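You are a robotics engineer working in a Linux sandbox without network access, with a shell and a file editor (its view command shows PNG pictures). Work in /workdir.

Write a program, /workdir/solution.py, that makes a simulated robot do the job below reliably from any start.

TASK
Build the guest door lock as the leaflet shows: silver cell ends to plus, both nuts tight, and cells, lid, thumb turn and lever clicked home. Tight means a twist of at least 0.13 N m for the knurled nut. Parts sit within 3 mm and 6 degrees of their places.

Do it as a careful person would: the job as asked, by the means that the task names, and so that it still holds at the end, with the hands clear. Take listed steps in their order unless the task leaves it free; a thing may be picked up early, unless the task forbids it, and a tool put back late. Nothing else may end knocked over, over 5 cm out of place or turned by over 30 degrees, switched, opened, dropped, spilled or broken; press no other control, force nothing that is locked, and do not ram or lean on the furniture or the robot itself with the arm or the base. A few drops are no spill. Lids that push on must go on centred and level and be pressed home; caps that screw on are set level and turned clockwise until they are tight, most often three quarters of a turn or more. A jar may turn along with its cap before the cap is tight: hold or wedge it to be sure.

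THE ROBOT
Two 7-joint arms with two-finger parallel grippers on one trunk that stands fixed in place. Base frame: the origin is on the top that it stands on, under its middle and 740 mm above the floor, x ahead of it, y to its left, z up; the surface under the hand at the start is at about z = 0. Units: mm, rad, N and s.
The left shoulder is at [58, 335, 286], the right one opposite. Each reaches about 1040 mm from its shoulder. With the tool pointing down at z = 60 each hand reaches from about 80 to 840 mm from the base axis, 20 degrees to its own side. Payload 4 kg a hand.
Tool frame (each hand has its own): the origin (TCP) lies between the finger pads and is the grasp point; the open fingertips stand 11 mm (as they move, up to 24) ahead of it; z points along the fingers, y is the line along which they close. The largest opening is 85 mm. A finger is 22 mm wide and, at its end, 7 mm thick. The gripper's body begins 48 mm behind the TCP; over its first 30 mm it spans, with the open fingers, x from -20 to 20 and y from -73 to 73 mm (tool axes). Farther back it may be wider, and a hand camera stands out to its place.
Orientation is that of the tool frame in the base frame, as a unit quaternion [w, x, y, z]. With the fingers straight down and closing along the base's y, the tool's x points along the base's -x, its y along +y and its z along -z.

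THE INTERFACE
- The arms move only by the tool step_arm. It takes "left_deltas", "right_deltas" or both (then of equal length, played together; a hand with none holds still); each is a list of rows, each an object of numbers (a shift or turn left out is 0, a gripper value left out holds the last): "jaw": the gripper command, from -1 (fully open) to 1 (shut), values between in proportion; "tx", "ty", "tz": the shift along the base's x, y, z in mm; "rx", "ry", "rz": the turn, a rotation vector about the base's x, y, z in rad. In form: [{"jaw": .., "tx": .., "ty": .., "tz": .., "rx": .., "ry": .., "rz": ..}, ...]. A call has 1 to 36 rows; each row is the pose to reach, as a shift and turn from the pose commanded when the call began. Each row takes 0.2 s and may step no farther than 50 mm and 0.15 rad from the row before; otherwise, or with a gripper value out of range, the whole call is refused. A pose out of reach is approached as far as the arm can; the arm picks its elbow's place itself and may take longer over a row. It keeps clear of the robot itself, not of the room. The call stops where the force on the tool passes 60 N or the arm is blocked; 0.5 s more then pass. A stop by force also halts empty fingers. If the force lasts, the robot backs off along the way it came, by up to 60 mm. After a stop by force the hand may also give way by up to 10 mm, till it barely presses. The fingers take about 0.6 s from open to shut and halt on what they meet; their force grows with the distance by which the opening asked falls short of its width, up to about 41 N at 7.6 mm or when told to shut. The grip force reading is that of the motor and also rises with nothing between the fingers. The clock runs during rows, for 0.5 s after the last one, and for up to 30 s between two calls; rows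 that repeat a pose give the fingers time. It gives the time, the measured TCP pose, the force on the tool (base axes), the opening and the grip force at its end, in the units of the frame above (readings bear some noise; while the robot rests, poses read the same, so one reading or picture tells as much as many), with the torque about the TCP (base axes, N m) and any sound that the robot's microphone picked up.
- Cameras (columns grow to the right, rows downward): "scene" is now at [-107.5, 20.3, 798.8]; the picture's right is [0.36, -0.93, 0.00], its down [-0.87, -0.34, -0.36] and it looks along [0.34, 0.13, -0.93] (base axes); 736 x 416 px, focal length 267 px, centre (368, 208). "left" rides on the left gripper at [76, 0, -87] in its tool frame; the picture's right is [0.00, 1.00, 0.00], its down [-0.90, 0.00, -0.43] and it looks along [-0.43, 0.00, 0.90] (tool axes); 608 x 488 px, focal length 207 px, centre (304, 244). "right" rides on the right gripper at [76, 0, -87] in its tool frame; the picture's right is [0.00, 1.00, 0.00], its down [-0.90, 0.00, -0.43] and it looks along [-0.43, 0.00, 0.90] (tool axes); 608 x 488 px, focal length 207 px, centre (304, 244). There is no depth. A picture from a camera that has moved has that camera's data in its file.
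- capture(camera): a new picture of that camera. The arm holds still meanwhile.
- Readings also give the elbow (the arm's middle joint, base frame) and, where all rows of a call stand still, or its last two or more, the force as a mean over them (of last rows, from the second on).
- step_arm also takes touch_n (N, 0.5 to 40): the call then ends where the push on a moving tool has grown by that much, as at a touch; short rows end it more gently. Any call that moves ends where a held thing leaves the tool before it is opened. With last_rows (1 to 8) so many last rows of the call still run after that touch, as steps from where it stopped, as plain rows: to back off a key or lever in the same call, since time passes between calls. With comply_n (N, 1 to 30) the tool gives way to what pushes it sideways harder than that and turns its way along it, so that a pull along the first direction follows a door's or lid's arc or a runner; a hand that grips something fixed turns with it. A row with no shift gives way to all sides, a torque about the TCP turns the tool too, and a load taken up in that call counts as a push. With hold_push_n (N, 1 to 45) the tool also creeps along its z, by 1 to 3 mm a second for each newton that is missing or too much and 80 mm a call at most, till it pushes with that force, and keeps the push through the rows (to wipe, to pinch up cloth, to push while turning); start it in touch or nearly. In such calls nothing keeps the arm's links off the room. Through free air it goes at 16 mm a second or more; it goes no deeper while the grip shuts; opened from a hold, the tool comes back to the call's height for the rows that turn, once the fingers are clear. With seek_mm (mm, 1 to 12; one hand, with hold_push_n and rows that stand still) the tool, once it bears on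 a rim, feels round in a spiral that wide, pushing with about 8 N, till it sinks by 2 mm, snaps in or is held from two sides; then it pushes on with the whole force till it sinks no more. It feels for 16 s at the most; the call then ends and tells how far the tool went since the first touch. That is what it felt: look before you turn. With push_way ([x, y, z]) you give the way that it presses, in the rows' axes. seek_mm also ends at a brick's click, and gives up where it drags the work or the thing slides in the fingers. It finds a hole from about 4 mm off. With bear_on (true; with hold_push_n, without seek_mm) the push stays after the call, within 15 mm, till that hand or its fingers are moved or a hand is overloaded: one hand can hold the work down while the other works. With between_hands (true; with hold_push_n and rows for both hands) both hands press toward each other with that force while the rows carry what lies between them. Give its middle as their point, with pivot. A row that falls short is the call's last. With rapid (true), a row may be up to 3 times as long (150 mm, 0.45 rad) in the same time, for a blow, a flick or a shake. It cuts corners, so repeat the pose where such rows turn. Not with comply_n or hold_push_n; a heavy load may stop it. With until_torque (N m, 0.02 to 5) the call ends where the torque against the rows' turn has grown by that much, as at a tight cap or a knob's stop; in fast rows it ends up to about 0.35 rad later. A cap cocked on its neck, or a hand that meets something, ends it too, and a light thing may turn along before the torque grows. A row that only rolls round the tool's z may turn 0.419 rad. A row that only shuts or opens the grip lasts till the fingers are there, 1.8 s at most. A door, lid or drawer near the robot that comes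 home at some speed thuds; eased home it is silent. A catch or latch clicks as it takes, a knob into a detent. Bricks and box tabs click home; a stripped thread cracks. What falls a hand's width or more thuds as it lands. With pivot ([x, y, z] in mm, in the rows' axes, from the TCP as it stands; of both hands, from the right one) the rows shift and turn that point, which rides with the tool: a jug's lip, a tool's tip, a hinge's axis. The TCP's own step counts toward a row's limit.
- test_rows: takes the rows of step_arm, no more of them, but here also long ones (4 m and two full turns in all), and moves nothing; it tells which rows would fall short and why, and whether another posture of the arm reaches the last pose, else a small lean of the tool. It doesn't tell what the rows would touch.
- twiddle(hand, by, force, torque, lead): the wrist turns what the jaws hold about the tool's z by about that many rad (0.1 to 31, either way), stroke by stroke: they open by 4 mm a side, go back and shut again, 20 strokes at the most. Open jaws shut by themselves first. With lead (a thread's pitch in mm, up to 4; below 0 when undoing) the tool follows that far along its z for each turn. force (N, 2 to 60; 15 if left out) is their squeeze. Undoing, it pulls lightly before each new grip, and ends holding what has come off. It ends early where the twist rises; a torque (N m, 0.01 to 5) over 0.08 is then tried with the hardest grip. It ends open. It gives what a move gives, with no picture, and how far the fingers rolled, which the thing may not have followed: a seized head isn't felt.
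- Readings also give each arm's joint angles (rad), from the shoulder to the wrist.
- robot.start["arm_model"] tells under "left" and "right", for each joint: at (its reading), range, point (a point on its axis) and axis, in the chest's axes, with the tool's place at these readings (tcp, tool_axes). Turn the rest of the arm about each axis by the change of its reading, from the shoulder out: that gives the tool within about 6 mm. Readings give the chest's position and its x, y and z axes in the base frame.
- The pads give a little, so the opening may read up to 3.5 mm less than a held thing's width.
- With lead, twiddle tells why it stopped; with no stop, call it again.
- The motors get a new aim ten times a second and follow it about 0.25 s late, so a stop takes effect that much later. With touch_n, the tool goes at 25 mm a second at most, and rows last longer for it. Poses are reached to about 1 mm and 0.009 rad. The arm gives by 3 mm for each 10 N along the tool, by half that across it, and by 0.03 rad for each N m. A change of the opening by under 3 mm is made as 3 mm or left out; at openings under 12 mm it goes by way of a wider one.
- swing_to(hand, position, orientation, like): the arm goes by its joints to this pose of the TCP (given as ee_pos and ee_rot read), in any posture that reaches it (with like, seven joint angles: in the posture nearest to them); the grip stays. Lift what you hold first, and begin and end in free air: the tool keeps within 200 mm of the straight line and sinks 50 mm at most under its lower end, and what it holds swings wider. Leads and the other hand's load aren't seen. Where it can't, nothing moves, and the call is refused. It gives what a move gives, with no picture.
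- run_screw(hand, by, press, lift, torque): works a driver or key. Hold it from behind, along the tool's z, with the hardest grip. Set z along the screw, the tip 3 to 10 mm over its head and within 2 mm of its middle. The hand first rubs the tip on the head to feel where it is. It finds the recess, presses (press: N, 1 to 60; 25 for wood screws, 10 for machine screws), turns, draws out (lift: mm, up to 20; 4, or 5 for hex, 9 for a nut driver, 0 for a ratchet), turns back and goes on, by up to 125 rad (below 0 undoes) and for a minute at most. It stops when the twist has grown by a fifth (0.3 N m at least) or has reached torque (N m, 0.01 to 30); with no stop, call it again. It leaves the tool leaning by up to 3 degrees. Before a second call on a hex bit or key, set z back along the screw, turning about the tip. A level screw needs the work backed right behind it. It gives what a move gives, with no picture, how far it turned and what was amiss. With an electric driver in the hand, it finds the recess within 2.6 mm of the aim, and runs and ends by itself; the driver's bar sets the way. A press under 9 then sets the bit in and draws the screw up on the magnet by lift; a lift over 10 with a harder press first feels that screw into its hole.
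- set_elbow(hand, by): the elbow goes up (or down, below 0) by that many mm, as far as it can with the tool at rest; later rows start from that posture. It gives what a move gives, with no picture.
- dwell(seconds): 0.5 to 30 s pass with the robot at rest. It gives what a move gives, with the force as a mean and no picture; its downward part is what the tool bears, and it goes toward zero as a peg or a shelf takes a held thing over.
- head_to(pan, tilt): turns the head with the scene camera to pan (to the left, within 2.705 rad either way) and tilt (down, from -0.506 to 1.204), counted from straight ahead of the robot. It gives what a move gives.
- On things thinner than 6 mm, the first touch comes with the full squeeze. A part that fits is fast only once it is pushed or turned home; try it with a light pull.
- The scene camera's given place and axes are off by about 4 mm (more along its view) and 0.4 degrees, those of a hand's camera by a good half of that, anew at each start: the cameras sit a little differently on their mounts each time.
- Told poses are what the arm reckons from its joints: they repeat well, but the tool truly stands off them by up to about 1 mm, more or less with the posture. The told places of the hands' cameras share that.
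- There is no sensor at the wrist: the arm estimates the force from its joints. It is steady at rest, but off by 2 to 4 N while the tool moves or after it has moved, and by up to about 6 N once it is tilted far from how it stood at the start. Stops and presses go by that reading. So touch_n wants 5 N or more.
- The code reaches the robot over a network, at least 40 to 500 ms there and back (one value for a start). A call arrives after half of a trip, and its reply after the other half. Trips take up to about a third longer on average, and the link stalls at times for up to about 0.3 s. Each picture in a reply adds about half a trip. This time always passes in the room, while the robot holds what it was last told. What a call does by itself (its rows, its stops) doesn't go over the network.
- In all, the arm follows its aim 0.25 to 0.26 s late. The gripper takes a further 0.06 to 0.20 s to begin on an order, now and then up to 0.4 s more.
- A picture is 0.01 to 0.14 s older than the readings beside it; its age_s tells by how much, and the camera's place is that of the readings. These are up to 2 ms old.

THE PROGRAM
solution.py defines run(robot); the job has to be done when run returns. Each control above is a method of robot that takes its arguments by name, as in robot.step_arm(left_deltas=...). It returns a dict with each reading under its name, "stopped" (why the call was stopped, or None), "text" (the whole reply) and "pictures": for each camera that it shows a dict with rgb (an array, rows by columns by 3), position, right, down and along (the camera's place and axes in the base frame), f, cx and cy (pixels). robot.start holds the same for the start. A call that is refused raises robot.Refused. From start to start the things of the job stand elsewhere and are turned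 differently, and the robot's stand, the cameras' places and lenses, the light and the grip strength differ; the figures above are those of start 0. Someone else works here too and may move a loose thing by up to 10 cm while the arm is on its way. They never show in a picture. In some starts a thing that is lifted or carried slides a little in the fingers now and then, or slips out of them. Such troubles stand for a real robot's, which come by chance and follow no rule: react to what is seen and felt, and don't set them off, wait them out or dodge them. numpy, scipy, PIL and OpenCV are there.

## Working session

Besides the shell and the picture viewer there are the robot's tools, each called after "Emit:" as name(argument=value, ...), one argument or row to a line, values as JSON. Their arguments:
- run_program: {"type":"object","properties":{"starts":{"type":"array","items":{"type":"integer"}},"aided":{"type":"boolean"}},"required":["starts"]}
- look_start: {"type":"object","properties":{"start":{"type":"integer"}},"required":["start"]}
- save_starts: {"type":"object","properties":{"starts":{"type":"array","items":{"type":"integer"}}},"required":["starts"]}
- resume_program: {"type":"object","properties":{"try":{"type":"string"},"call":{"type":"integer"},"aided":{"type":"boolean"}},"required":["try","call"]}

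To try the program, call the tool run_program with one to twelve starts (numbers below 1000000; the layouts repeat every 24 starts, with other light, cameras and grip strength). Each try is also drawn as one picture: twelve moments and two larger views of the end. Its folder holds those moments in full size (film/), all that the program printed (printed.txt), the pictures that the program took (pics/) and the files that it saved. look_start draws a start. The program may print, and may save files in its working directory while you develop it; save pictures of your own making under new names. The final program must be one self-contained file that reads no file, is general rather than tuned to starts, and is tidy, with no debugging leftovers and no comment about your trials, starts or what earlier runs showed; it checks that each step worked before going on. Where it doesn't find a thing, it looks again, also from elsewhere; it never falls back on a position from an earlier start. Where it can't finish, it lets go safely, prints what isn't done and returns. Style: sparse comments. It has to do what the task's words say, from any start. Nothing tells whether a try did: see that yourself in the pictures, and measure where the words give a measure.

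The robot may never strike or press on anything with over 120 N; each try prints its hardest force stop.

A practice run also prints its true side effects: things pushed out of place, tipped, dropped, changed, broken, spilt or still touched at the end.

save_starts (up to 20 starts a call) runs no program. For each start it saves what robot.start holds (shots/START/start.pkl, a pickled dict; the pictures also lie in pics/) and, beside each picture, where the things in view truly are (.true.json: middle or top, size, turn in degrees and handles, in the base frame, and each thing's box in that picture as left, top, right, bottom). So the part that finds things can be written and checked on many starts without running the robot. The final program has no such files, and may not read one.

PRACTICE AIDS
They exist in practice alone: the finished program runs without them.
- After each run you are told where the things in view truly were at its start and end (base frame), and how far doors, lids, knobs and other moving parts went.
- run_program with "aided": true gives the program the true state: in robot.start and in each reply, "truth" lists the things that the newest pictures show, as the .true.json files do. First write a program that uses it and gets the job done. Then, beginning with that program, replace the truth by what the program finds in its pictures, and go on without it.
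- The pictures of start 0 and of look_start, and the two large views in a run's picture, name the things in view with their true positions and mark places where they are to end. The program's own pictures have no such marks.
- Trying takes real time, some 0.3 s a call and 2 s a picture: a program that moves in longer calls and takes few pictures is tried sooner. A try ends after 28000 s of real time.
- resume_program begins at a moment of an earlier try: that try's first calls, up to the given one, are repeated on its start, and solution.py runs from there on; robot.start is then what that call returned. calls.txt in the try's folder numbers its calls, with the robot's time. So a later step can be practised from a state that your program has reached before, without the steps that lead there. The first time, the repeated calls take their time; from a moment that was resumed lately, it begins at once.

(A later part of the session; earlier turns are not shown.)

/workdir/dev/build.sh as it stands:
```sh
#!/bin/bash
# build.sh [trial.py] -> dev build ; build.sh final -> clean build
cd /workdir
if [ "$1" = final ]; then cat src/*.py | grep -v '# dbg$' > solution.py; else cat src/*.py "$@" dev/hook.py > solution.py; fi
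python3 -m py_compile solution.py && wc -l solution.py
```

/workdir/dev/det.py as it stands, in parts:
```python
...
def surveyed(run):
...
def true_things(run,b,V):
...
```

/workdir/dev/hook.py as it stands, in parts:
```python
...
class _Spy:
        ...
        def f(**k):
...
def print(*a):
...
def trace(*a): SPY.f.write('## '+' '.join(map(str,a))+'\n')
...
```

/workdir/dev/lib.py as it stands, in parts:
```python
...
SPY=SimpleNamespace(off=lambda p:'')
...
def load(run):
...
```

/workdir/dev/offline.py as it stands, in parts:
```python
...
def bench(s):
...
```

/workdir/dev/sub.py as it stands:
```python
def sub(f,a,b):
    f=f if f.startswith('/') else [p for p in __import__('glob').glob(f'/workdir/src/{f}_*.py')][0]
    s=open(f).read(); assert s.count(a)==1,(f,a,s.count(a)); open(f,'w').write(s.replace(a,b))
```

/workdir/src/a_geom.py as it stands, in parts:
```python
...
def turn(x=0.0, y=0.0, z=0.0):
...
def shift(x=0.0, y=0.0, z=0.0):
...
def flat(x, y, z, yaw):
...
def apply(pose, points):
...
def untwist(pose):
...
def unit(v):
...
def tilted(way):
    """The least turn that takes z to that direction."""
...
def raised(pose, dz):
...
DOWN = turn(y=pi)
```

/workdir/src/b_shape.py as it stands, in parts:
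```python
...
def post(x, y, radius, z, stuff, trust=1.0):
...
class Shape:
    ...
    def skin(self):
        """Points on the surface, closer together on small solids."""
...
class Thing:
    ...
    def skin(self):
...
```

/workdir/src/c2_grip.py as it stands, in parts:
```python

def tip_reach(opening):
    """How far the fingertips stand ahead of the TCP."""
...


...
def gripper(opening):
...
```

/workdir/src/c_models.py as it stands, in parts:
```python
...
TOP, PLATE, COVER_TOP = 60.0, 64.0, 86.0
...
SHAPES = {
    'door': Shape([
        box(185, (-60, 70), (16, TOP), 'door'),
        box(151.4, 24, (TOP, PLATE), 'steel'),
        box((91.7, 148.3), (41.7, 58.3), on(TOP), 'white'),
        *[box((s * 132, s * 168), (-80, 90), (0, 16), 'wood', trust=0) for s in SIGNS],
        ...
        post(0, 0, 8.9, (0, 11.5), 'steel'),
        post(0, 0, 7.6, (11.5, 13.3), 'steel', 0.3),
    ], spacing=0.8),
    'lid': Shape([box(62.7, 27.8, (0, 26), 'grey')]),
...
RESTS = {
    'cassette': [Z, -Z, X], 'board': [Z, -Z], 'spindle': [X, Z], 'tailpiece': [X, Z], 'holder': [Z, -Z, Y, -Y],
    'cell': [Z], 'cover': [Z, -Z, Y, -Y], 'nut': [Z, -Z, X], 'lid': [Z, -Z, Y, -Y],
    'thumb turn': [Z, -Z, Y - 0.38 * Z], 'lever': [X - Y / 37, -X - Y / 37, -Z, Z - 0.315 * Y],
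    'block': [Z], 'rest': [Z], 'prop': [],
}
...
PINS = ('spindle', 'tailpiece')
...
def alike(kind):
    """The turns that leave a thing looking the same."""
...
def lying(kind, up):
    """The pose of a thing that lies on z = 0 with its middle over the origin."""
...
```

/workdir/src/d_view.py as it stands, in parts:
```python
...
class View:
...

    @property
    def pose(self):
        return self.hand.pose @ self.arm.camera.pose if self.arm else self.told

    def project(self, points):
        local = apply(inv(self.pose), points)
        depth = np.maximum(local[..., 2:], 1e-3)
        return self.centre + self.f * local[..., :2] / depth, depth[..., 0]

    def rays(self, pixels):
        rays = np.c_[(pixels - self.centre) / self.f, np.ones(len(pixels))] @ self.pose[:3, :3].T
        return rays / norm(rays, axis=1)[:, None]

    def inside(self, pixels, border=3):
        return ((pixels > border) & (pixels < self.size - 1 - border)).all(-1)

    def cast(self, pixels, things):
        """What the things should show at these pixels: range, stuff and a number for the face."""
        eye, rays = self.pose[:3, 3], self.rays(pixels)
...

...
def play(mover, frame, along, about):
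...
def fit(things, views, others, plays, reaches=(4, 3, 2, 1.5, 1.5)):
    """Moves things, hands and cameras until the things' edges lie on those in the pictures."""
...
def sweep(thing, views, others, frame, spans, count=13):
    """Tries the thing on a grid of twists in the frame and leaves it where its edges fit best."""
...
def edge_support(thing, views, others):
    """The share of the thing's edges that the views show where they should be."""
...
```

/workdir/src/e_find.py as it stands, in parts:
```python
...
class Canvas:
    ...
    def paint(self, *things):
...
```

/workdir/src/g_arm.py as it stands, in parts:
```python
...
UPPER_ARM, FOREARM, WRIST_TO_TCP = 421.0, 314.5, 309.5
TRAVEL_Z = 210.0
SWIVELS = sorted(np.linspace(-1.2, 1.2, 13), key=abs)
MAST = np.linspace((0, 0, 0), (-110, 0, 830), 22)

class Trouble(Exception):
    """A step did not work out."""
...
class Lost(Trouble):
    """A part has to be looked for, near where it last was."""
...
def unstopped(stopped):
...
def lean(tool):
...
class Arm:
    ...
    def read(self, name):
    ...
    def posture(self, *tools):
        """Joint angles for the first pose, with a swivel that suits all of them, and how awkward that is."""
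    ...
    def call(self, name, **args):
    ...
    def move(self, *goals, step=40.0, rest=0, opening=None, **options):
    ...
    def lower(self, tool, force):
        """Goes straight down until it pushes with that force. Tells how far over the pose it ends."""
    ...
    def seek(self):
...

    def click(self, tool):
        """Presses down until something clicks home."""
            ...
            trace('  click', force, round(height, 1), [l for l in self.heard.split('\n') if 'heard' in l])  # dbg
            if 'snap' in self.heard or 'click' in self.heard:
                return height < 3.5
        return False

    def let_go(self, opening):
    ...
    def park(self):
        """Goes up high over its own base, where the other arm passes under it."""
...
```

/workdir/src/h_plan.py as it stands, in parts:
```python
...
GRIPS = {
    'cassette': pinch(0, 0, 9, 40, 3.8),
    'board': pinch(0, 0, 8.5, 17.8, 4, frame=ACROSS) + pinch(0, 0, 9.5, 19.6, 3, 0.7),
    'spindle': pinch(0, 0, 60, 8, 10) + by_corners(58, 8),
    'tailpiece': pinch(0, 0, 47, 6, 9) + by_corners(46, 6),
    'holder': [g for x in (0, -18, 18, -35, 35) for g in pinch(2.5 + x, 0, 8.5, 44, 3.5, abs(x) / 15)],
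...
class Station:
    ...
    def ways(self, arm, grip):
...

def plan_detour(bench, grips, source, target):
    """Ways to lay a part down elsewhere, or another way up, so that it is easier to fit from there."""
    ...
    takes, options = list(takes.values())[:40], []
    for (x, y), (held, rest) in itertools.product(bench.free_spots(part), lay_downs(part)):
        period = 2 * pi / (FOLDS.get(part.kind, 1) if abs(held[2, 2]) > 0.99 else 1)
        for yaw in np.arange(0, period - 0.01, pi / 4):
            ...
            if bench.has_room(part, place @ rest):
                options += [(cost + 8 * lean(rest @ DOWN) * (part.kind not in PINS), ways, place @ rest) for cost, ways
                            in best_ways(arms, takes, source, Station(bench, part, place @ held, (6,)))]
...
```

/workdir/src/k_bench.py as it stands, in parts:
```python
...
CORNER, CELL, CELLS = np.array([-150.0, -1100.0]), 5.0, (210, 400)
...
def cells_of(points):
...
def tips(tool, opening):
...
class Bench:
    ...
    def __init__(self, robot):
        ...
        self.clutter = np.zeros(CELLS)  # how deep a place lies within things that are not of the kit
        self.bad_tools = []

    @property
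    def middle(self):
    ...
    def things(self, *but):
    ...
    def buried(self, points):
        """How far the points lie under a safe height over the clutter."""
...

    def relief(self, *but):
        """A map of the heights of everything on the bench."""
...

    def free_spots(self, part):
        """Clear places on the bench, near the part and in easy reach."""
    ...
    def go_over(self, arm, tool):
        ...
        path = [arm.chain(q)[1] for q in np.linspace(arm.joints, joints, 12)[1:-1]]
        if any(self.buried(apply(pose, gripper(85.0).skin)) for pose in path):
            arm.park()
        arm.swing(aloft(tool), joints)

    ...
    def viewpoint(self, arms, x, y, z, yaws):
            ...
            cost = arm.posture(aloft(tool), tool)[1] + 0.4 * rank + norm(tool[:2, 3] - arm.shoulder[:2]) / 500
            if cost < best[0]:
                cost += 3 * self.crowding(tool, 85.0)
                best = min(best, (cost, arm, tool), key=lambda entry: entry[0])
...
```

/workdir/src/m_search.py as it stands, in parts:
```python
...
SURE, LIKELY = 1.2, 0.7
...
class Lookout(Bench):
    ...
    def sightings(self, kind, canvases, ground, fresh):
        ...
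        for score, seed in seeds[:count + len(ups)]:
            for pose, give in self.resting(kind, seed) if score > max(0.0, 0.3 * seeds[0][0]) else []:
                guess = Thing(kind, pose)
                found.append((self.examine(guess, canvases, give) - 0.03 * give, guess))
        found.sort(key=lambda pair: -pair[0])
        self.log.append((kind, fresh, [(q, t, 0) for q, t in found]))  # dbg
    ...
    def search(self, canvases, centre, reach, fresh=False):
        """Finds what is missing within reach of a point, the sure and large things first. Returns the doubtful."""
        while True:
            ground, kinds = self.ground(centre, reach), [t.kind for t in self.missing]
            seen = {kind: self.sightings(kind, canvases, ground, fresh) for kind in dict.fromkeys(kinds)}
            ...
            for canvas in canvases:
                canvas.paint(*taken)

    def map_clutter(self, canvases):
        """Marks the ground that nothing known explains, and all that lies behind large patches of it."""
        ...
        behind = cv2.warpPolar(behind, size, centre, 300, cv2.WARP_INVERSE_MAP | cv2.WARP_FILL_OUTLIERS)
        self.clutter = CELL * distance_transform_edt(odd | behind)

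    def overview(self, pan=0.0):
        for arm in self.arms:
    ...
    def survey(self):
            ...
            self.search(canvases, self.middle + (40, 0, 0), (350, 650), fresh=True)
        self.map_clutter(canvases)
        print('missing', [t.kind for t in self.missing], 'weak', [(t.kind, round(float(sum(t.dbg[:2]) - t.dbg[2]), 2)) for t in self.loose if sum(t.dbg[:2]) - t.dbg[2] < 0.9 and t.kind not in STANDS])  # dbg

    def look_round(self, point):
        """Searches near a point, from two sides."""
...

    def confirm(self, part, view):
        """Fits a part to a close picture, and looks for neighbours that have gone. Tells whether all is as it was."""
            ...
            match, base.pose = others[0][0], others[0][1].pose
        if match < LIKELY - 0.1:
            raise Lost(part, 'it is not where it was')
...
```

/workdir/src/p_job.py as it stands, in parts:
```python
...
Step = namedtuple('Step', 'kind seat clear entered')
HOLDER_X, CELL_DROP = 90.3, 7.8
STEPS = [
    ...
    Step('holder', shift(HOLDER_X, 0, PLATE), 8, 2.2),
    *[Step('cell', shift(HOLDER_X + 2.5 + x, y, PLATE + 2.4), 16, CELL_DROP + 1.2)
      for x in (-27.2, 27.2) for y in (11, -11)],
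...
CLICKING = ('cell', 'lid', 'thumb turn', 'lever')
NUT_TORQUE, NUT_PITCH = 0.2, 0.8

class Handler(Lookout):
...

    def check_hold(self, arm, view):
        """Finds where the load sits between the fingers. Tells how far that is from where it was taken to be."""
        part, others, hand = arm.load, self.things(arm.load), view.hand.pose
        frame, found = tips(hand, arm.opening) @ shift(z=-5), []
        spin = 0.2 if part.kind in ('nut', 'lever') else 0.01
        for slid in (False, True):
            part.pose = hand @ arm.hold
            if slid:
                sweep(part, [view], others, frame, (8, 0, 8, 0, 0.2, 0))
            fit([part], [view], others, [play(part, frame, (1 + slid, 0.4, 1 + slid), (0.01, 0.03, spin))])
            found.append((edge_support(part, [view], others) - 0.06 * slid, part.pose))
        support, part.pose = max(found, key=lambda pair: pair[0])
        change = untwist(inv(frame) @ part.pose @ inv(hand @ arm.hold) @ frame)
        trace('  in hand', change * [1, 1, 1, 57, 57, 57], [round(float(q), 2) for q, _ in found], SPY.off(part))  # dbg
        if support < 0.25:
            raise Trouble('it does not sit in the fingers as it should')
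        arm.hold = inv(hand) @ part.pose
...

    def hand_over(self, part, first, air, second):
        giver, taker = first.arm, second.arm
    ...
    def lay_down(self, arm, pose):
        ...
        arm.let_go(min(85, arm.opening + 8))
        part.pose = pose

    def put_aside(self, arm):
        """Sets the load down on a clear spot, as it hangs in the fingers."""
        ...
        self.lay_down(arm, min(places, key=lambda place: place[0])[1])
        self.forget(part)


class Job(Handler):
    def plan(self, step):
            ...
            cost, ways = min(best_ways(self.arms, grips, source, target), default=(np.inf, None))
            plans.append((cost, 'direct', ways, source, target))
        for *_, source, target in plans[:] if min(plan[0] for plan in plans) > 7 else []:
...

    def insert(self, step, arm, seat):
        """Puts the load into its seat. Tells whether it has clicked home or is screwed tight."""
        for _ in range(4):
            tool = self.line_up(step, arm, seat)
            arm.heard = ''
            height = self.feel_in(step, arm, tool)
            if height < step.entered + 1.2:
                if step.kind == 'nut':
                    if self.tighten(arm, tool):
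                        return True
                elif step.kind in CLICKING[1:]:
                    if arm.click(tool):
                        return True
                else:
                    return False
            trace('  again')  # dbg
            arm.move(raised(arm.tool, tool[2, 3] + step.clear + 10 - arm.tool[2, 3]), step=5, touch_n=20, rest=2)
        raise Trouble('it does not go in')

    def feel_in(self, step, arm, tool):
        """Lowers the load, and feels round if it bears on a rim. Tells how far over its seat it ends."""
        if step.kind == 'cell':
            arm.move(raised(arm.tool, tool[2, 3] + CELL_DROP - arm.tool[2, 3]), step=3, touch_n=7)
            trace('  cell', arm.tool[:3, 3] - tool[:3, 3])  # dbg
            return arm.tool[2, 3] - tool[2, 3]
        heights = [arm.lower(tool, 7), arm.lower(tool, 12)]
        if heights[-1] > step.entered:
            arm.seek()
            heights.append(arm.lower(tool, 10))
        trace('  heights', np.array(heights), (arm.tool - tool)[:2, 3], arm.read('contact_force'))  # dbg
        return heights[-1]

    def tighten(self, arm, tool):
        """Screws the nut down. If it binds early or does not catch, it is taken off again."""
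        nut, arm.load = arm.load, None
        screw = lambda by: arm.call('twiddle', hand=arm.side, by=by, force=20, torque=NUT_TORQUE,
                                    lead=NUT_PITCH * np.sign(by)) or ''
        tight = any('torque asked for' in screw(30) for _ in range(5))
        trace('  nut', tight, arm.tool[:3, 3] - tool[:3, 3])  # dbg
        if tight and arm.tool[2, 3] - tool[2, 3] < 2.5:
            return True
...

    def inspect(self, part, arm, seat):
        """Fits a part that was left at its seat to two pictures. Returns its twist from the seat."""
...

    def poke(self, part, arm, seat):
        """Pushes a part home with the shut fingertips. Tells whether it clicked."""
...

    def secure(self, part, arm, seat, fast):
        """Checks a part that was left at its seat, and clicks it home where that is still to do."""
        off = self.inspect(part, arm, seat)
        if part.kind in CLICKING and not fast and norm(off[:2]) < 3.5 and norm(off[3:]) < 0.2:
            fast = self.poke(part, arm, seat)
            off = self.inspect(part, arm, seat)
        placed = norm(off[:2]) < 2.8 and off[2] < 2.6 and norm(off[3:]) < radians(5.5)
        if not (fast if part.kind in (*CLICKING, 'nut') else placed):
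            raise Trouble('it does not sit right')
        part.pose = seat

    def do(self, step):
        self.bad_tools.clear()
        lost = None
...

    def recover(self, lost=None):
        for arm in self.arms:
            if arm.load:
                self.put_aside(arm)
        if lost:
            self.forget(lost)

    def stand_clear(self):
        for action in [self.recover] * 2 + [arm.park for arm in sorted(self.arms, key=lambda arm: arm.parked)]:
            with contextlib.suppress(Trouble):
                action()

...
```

```bash
cd /workdir/dev; python3 - <<'EOF'
from sub import sub
import re
# ---- models
sub('c',"""def tip_reach(opening):""","""def settled(kind, pose):
    \"\"\"The pose that a thing falls into when it is let go on the bench.\"\"\"
    ups = [pose[:3, :3] @ same[:3, :3] @ unit(up) for up in RESTS[kind] for same in alike(kind)]
    centre = apply(pose, SHAPES[kind].middle)
    pose = shift(*centre) @ tilted(max(ups, key=lambda up: up[2])).T @ shift(*-centre) @ pose
    return raised(pose, -apply(pose, SHAPES[kind].skin)[:, 2].min())


def tip_reach(opening):""")
sub('c',"""        post(0, 0, 7.6, (11.5, 13.3), 'steel', 0.3),
""","""        post(0, 0, 7.6, (11.5, 13.3), 'steel', 0.3),
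""")
# ---- view
open('/workdir/src/d_view.py','a').write('''

def refit(thing, views, others, frame, along, about, spans, pitches=(0,)):
    """Fits a thing near its pose; or farther off, if the views clearly favour that. Returns the support."""
    first, found = thing.pose, []
    for pitch in (None, *pitches):
        thing.pose = frame @ turn(y=pitch or 0) @ inv(frame) @ first
        if pitch is not None:
            sweep(thing, views, others, frame, spans, 9)
        fit([thing], views, others, [play(thing, frame, along, np.maximum(about, [0, 0.03 * (pitch is not None), 0]))])
        support = edge_support(thing, views, others)
        found.append((support if pitch is None else (support - 0.08) / 1.25, support, thing.pose))
        if found[0][1] > 0.6:
            break
    thing.dbg = [round(float(f[1]), 2) for f in (found[0], max(found[1:] or found, key=lambda f: f[1]))]  # dbg
    _, support, thing.pose = max(found, key=lambda entry: entry[0])
    return support
''')
# ---- plan
sub('h',"""def plan_detour(bench, grips, source, target):""","""def lay_downs(part):
    \"\"\"The poses in which a part may be let go. From the tilted ones it tips over.\"\"\"
    now, turnable = part.pose[2, :3], part.kind not in ('lever', *PINS)
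    for up in RESTS[part.kind][:None if turnable and now[2] < 0.9 else 1]:
        yield raised(lying(part.kind, up), 0.5)
        if turnable and abs(now @ unit(up)) < 0.5:
            yield raised(lying(part.kind, unit(up) + 0.42 * now), 2)


def plan_detour(bench, grips, source, target):""")
sub('h',"""    for (x, y), (held, rest) in itertools.product(bench.free_spots(part), lay_downs(part)):
        period""","""    for (x, y), held in itertools.product(bench.free_spots(part), lay_downs(part)):
        rest = settled(part.kind, held)
        period""")
sub('h',"8 * lean(rest @ DOWN) * (part.kind not in PINS)","8 * lean(rest @ DOWN)")
# ---- bench
sub('k',"""        self.bad_tools = []
""","""        self.fixtures = np.zeros(CELLS, bool)  # where the large ones of these stand
        self.bad_tools = []
""")
sub('k',"""        if any(self.buried(apply(pose, gripper(85.0).skin)) for pose in path):
            arm.park()""","""        if any(self.buried(apply(pose, gripper(85.0).skin)) or self.over_fixtures(pose) for pose in path):
            arm.park()""")
sub('k',"""    def relief(self, *but):""","""    def over_fixtures(self, tool):
        return self.fixtures[cells_of(apply(tool, gripper(85.0).skin))].any()

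    def relief(self, *but):""")
sub('k',"""            if cost < best[0]:
                cost += 3""","""            if cost < best[0] and not self.over_fixtures(tool):
                cost += 3""")
# ---- search
sub('m',"""            for pose, give in self.resting(kind, seed) if score > max(0.0, 0.3 * seeds[0][0]) else []:
                guess = Thing(kind, pose)
                found.append((self.examine(guess, canvases, give) - 0.03 * give, guess))
""","""            centre = apply(seed, SHAPES[kind].middle)
            if score < max(0.0, 0.3 * seeds[0][0]) or self.fixtures[cells_of(centre[None])]:
                continue
            spins = 10 if SHAPES[kind].radius < 25 and abs(seed[2, 2]) < 0.9 else 1
            for yaw in np.linspace(0, 2 * pi, spins, False):
                for pose, give in self.resting(kind, flat(*centre, yaw) @ shift(*-centre) @ seed):
                    guess = Thing(kind, pose)
                    found.append((self.examine(guess, canvases, give) - 0.03 * give, guess))
""")
sub('m',"""        \"\"\"Marks the ground that nothing known explains, and all that lies behind large patches of it.\"\"\"""","""        \"\"\"Marks the ground that nothing known explains. Returns the large patches of it, with what lies behind them.\"\"\"""")
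sub('m',"""        self.clutter = CELL * distance_transform_edt(odd | behind)
""","""        self.clutter = CELL * distance_transform_edt(odd | behind)
        return (large | behind) > 0
""")
sub('m',"""        self.map_clutter(canvases)
        print('missing'""","""        self.fixtures = self.map_clutter(canvases)
        print('missing'""")
s=open('/workdir/src/m_search.py').read()
a=s.index('    def look_round('); b=s.index('    def confirm(')
s=s[:a]+'''    def close_ups(self, point, z, yaw):
        """Pictures of a point from two opposite sides, with the hand at that height where it can be."""
        at_hand, stops = [arm for arm in self.arms if not arm.parked], []
        for yaws in (yaw + GLANCES, yaw + pi + GLANCES):
            tries = itertools.product((0, 0.2, 0.4), (at_hand, self.arms), (z, z + 45, TRAVEL_Z))
            found = (self.viewpoint(arms, *(point + inward * (self.middle - point))[:2], height, yaws)
                     for inward, arms, height in tries)
            stops.append(next((stop for stop in found if stop[0]), (None, None)))
        return self.pictures(stops)

    def look_round(self, point):
        """Searches near a point, and takes a closer look at what it finds."""
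        trace('look near', point)  # dbg
        before, views = list(self.loose), self.close_ups(point, 170, 0)
        self.search(self.canvases(views), point, 170)
        for thing in [t for t in self.loose if t not in before and t.kind in GRIPS and not self.base_of(t)]:
            trace('  found', thing.kind, thing.middle, 'up', thing.pose[2, :3], np.array(thing.dbg), SPY.off(thing))  # dbg
            self.forget(thing)
            views += self.close_ups(thing.middle, thing.skin[:, 2].max() + 70, pi / 2)
            self.search(self.canvases(views), thing.middle, 40 + thing.shape.radius)
            for t in self.loose[-1:]: trace('  closer', t.kind, t.middle, 'up', t.pose[2, :3], np.array(t.dbg), SPY.off(t))  # dbg

    def hunt(self, kind):
        """The loose things of a kind. Failing any, it looks all over the bench."""
        known = lambda: [t for t in self.loose if t.kind == kind]
        for offset, z in ((0, 210), (60, 170), (-60, 170)):
            if known():
                break
            trace('look all over', kind)  # dbg
            spots = itertools.product((170 + offset / 2, -140 + offset), np.linspace(-480, 480, 5) + offset)
            canvases = self.canvases(self.pictures(self.tour(spots, z)))
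            doubtful = [t for _, t in self.search(canvases, self.middle, (400, 700)).get(kind, [])[:2]]
            for lead in known() + doubtful + [t for t in self.missing if t.kind == kind and t.pose is not None]:
                if lead in self.loose or not known():
                    self.forget(lead)
                    self.look_round(lead.middle)
        if not known():
            raise Trouble(f'the {kind} is not to be found')
        return known()

'''+s[b:]
open('/workdir/src/m_search.py','w').write(s)
sub('m',"if match < LIKELY - 0.1:","if match < LIKELY / 2:")
sub('m',"""        while True:
            ground, kinds""","""        while canvases:
            ground, kinds""")
sub('m',"""                canvas.paint(*taken)
""","""                canvas.paint(*taken)
        return {}
""")
# ---- arm
sub('g',"return height < 3.5","return height < 3")
# ---- job
sub('p',"HOLDER_X, CELL_DROP = 90.3, 7.8","HOLDER_X, CELL_DROP = 90.1, 6.4")
sub('p',"PLATE + 2.4), 16, CELL_DROP + 1.2)","PLATE + 3.8), 15, CELL_DROP + 1.2)")
sub('p',"NUT_TORQUE, NUT_PITCH = 0.2, 0.8","""POCKETED = ('cassette', 'board', 'holder', 'cover')
NUT_TORQUE, NUT_PITCH, NUT_TURN = 0.2, 0.8, 38.0
RINGS = [apply(turn(z=2 * pi * k / count), radius * X) for radius, count in ((1.3, 6), (2.6, 9)) for k in range(count)]""")
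s=open('/workdir/src/p_job.py').read()
def put(name,nxt,text):
    global s
    a=s.index('    def '+name+'('); b=s.index(nxt,a+5); s=s[:a]+text+s[b:]
put('check_hold','    def hand_over','''    def check_hold(self, arm, view):
        """Finds where the load sits between the fingers. Tells how far that is from where it was taken to be."""
        part, hand = arm.load, view.hand.pose
        part.pose, frame = hand @ arm.hold, tips(hand, arm.opening) @ shift(z=-5)
        frame = frame @ turn(y=np.arctan2(-frame[2, 0], -frame[2, 2]))
        sideways = 6 * (part.kind in (*POCKETED, 'lid', 'lever'))
        support = refit(part, [view], self.things(part), frame, (0.9, 0.4, 0.6), (0.01, 0.006, 0.01),
                        (sideways, 0, 10, 0, 0.08, 0), np.linspace(-0.48, 0.48, 7))
        change = untwist(inv(frame) @ part.pose @ inv(hand @ arm.hold) @ frame)
        trace('  in hand', change * [1, 1, 1, 57, 57, 57], part.dbg, SPY.off(part))  # dbg
        if support < 0.25:
            raise Trouble('it does not sit in the fingers as it should')
        arm.hold = inv(hand) @ part.pose
        return norm(change * [1, 1, 1, 30, 30, 0])

''')
put('insert','    def inspect','''    def insert(self, step, arm, seat):
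        """Puts the load into its seat. Tells whether it has clicked home or is screwed tight."""
        for _ in range(2):
            tool = self.line_up(step, arm, seat)
            arm.heard = ''
            height = self.feel_in(step, arm, tool)
            if height < step.entered + 1.2:
                if step.kind != 'nut':
                    return arm.clicked and height < 3
                if height > 2 and self.tighten(arm):
                    return True
            trace('  again')  # dbg
            arm.move(raised(arm.tool, tool[2, 3] + step.clear + 10 - arm.tool[2, 3]), step=5, touch_n=20, rest=2)
        raise Trouble('it does not go in')

    def feel_in(self, step, arm, tool):
        """Lowers the load, and feels round where it may bear on a rim. Tells how far over its seat it ends."""
        if step.kind == 'cell':
            arm.move(raised(tool, CELL_DROP), step=3, touch_n=7)
            trace('  cell', arm.tool[:3, 3] - tool[:3, 3])  # dbg
            return arm.tool[2, 3] - tool[2, 3]
        heights = [arm.lower(tool, 7)]
        if step.kind in POCKETED:
            arm.seek()
        heights.append(arm.lower(tool, 12))
        for aside in RINGS:
            if heights[-1] < step.entered:
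                break
            arm.move(raised(arm.tool, 3), shift(*aside) @ raised(tool, heights[-1] + 3), step=3)
            heights.append(arm.lower(tool, 10))
        trace('  heights', np.array(heights), (arm.tool - tool)[:2, 3], arm.read('contact_force'))  # dbg
        return heights[-1]

    def tighten(self, arm):
        """Screws the nut down. If it binds early or does not catch, it is taken off again."""
        nut, arm.load = arm.load, None
        stopped, turned = arm.screw(1.5 * NUT_TURN, NUT_TORQUE)
        trace('  nut', stopped, turned)  # dbg
        if 'torque asked for' in stopped and turned > 0.6 * NUT_TURN:
            return True
        if arm.opening > 10:
            arm.screw(-1.5 * NUT_TURN, 1.5 * NUT_TORQUE)
        if not 10 < arm.opening < 21:
            arm.let_go(30)
            raise Lost(nut, 'the nut did not go on')
        arm.load = nut
        return False

''')
put('inspect','    def poke','''    def inspect(self, part, arm, seat, height=0.0):
        """Fits a part that was left that far over its seat to two pictures. Returns its twist from the seat."""
        clear = max(135, apply(seat, part.shape.high)[2] + 30)
        above = raised(arm.tool, clear - tips(arm.tool, 85)[2, 3])
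        unstopped(arm.move(above, step=20))
        asides = [shift(*step * above[:3, axis] * [1, 1, 0]) @ above for axis, step in ((0, -70), (1, 60), (1, -60))]
        views = []
        for tool in above, min(asides, key=lambda tool: min(99, arm.posture(tool)[1]) // 1.5):
            unstopped(arm.move(tool, step=25, opening=85, rest=3))
            views.append(self.sight(arm))
        part.pose, centre = raised(seat, height), shift(*part.shape.middle)
        support = refit(part, views, self.things(part), shift(*part.middle), (2, 2, 0.5 if part.kind in PINS else 1.5),
                        0.04, (4, 4, 8, 0, 0, 0))
        off = untwist(inv(seat @ centre) @ part.pose @ centre)
        trace('  seated', off * [1, 1, 1, 57, 57, 57], 'support %.2f' % support, SPY.off(Thing(part.kind, seat)))  # dbg
        if support < 0.27:
            raise Lost(part, 'it is not at its seat')
        return off * [1, 1, 1, part.kind != 'cell', 1, part.kind != 'nut']

''')
put('secure','    def do(','''    def secure(self, part, arm, seat, fast):
        """Checks a part that was left at its seat, and clicks it home where that is still to do."""
        if not fast:
            off = self.inspect(part, arm, seat, {'cell': CELL_DROP, 'lever': 3}.get(part.kind, 0))
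            if part.kind in CLICKING:
                fast = norm(off[:2]) < 3.5 and norm(off[3:]) < 0.15 and self.poke(part, arm, seat)
            elif part.kind != 'nut':
                fast = norm(off[:2]) < 2.8 and off[2] < 2.6 and norm(off[3:]) < radians(5.5)
        if not fast:
            raise Lost(part, 'it does not sit right')
        part.pose = seat

''')
put('recover','    def stand_clear','''    def recover(self, lost=None):
        """Empties the hands, and looks for what is lost."""
        for arm in self.arms:
            if arm.load:
                lost = self.put_aside(arm)
        if lost:
            self.forget(lost)
            self.look_round(lost.middle)

''')
open('/workdir/src/p_job.py','w').write(s)
sub('p',"""        part.pose = pose

    def put_aside""","""        part.pose = settled(part.kind, pose)

    def put_aside""")
sub('p',"""        self.forget(part)


class Job""","""        return part


class Job""")
sub('p',"""        for action in [self.recover] * 2 + [arm.park for arm in sorted(self.arms, key=lambda arm: arm.parked)]:
            with contextlib.suppress(Trouble):
                action()""","""        for arm in sorted(self.arms, key=lambda arm: arm.parked):
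            for _ in range(3):
                with contextlib.suppress(Trouble):
                    if arm.load:
                        self.put_aside(arm)
                    arm.park()""")
sub('p',"plans.append((cost, 'direct', ways, source, target))","plans.append((cost - 4 * (part.middle[2] > TOP), 'direct', ways, source, target))")
sub('g',"""    def click(self, tool):""","""    @property
    def clicked(self):
        return 'snap' in self.heard or 'click' in self.heard

    def screw(self, angle, torque):
        \"\"\"Turns what lies between the jaws, a few strokes at a time. Tells why it ended, and how far it turned.\"\"\"
        way, turned = float(np.sign(angle)), 0.0
        for _ in range(int(abs(angle) / 4)):
            stopped = self.call('twiddle', hand=self.side, by=5.2 * way, force=20, torque=torque, lead=NUT_PITCH * way) or ''
            turned += abs(self.bench.reading.get('fingers rolled') or 0)
            trace('    joints', self.joints, self.read('elbow'), turned)  # dbg
            if turned > abs(angle) or any(words in stopped for words in ('torque asked for', 'nothing', 'off')):
                break
            self.call('set_elbow', hand=self.side, by=200)
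            trace('    joints', self.joints, self.read('elbow'))  # dbg
        return stopped, turned

    def click(self, tool):""")
sub('g',"if 'snap' in self.heard or 'click' in self.heard:","if self.clicked:")
sub('g',"TRAVEL_Z = 210.0\n","TRAVEL_Z = 210.0\nNUT_PITCH = 0.8\n")
sub('p',"NUT_TORQUE, NUT_PITCH, NUT_TURN = 0.2, 0.8, 38.0","NUT_TORQUE, NUT_TURN = 0.2, 38.0")
EOF
cat > t3.py <<'EOF'

def trial(robot):
    job = Job(robot); globals()['JOB']=job
    y=None
    try:
        job.survey()
        S={s.kind:s for s in STEPS}; nuts=[s for s in STEPS if s.kind=='nut']
        y=job.door.pose[1,3]
        if y<-190:
            job.do(S['cover'])
            keep=job.arms[0].posture; 
            _t=Job.tighten
            def tighten(self,arm):
                r=_t(self,arm)
                if not hasattr(self,'undone'):
                    self.undone=1
                    trace('UNDO',arm.screw(-60,0.3),arm.opening)
                    if arm.opening<21:
                        arm.load=[t for t in self.loose if t.kind=='nut' and t.middle[2]>60][0]; return False
                return r
            Job.tighten=tighten
            for s in nuts[::-1]: globals()['TAG']='nut'; job.do(s)
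        else:
            for k in ('cassette','spindle','tailpiece','holder','cover','thumb turn','lever'): globals()['TAG']=k; job.do(S[k])
        print('The lock is built.')
    except Trouble as t: print('Stopped',t)
    finally: job.stand_clear()
EOF
cd ..; dev/build.sh dev/t3.py; cd dev; ./p <<'EOF'
from det import *
import time
run='017_start50'; b,V=surveyed(run); b.loose=true_things(run,b,V); b.reading=pickle.load(open(f'/workdir/runs/{run}/log.pkl','rb'))['start']
b.missing=[]
S={s.kind:s for s in STEPS}
def tryplan(kind,up=None,yaw=0,xy=(380,-100)):
    p=[t for t in b.loose if t.kind==kind][0]; b.loose=[t for t in b.loose if t.kind!=kind or t is p]
    if up is not None: p.pose=flat(*b.free_spots(p)[0],0,yaw)@lying(kind,up)
    for _ in range(4):
        t=time.time()
        try: part,how,ways=b.plan(S[kind])
        except Trouble as e: print(kind,up,e); return
        print('    %.1fs'%(time.time()-t),ways[0].grip.width)
        if how!='detour': return
        p.pose=settled(kind,ways[-1].part); print('    up now',p.pose[2,:3])
tryplan('lever')
for up in RESTS['lever'][1:]: tryplan('lever',up,1)
for k in ('nut','thumb turn','spindle','tailpiece','board','cassette'):
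    for up in RESTS[k][k not in PINS:]: print(k,up); tryplan(k,up,1)
EOF
```

```text
1962 solution.pyTraceback (most recent call last):
  File "<stdin>", line 4, in <module>
  File "/workdir/dev/sub.py", line 3, in sub
    s=open(f).read(); assert s.count(a)==1,(f,a,s.count(a)); open(f,'w').write(s.replace(a,b))
                             ^^^^^^^^^^^^^
AssertionError: ('/workdir/src/c_models.py', 'def tip_reach(opening):', 0)
Traceback (most recent call last):
  File "/workdir/dev/_snip6828.py", line 17, in <module>
    tryplan('lever')
    ~~~~~~~^^^^^^^^^
  File "/workdir/dev/_snip6828.py", line 12, in tryplan
    try: part,how,ways=b.plan(S[kind])
                       ~~~~~~^^^^^^^^^
  File "/workdir/src/p_job.py", line 139, in plan
    cost, ways = plan_detour(self, grips, source, target)
                 ~~~~~~~~~~~^^^^^^^^^^^^^^^^^^^^^^^^^^^^^
  File "/workdir/src/h_plan.py", line 140, in plan_detour
    for (x, y), (held, rest) in itertools.product(bench.free_spots(part), lay_downs(part)):
                                                                          ^^^^^^^^^
NameError: name 'lay_downs' is not defined
```

```bash
d=$(ls -td /tmp/bash_jobs.$UID/*/ | sed -n 2p); ls $d; ls -t /tmp/bash_jobs.$UID | head -3; grep -rl "def lay_downs" /tmp 2>/dev/null | head
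```

```text
__pycache__
dev
old
pics
runs
shots
solution.py
src
start0
b1aec8defcc4
```

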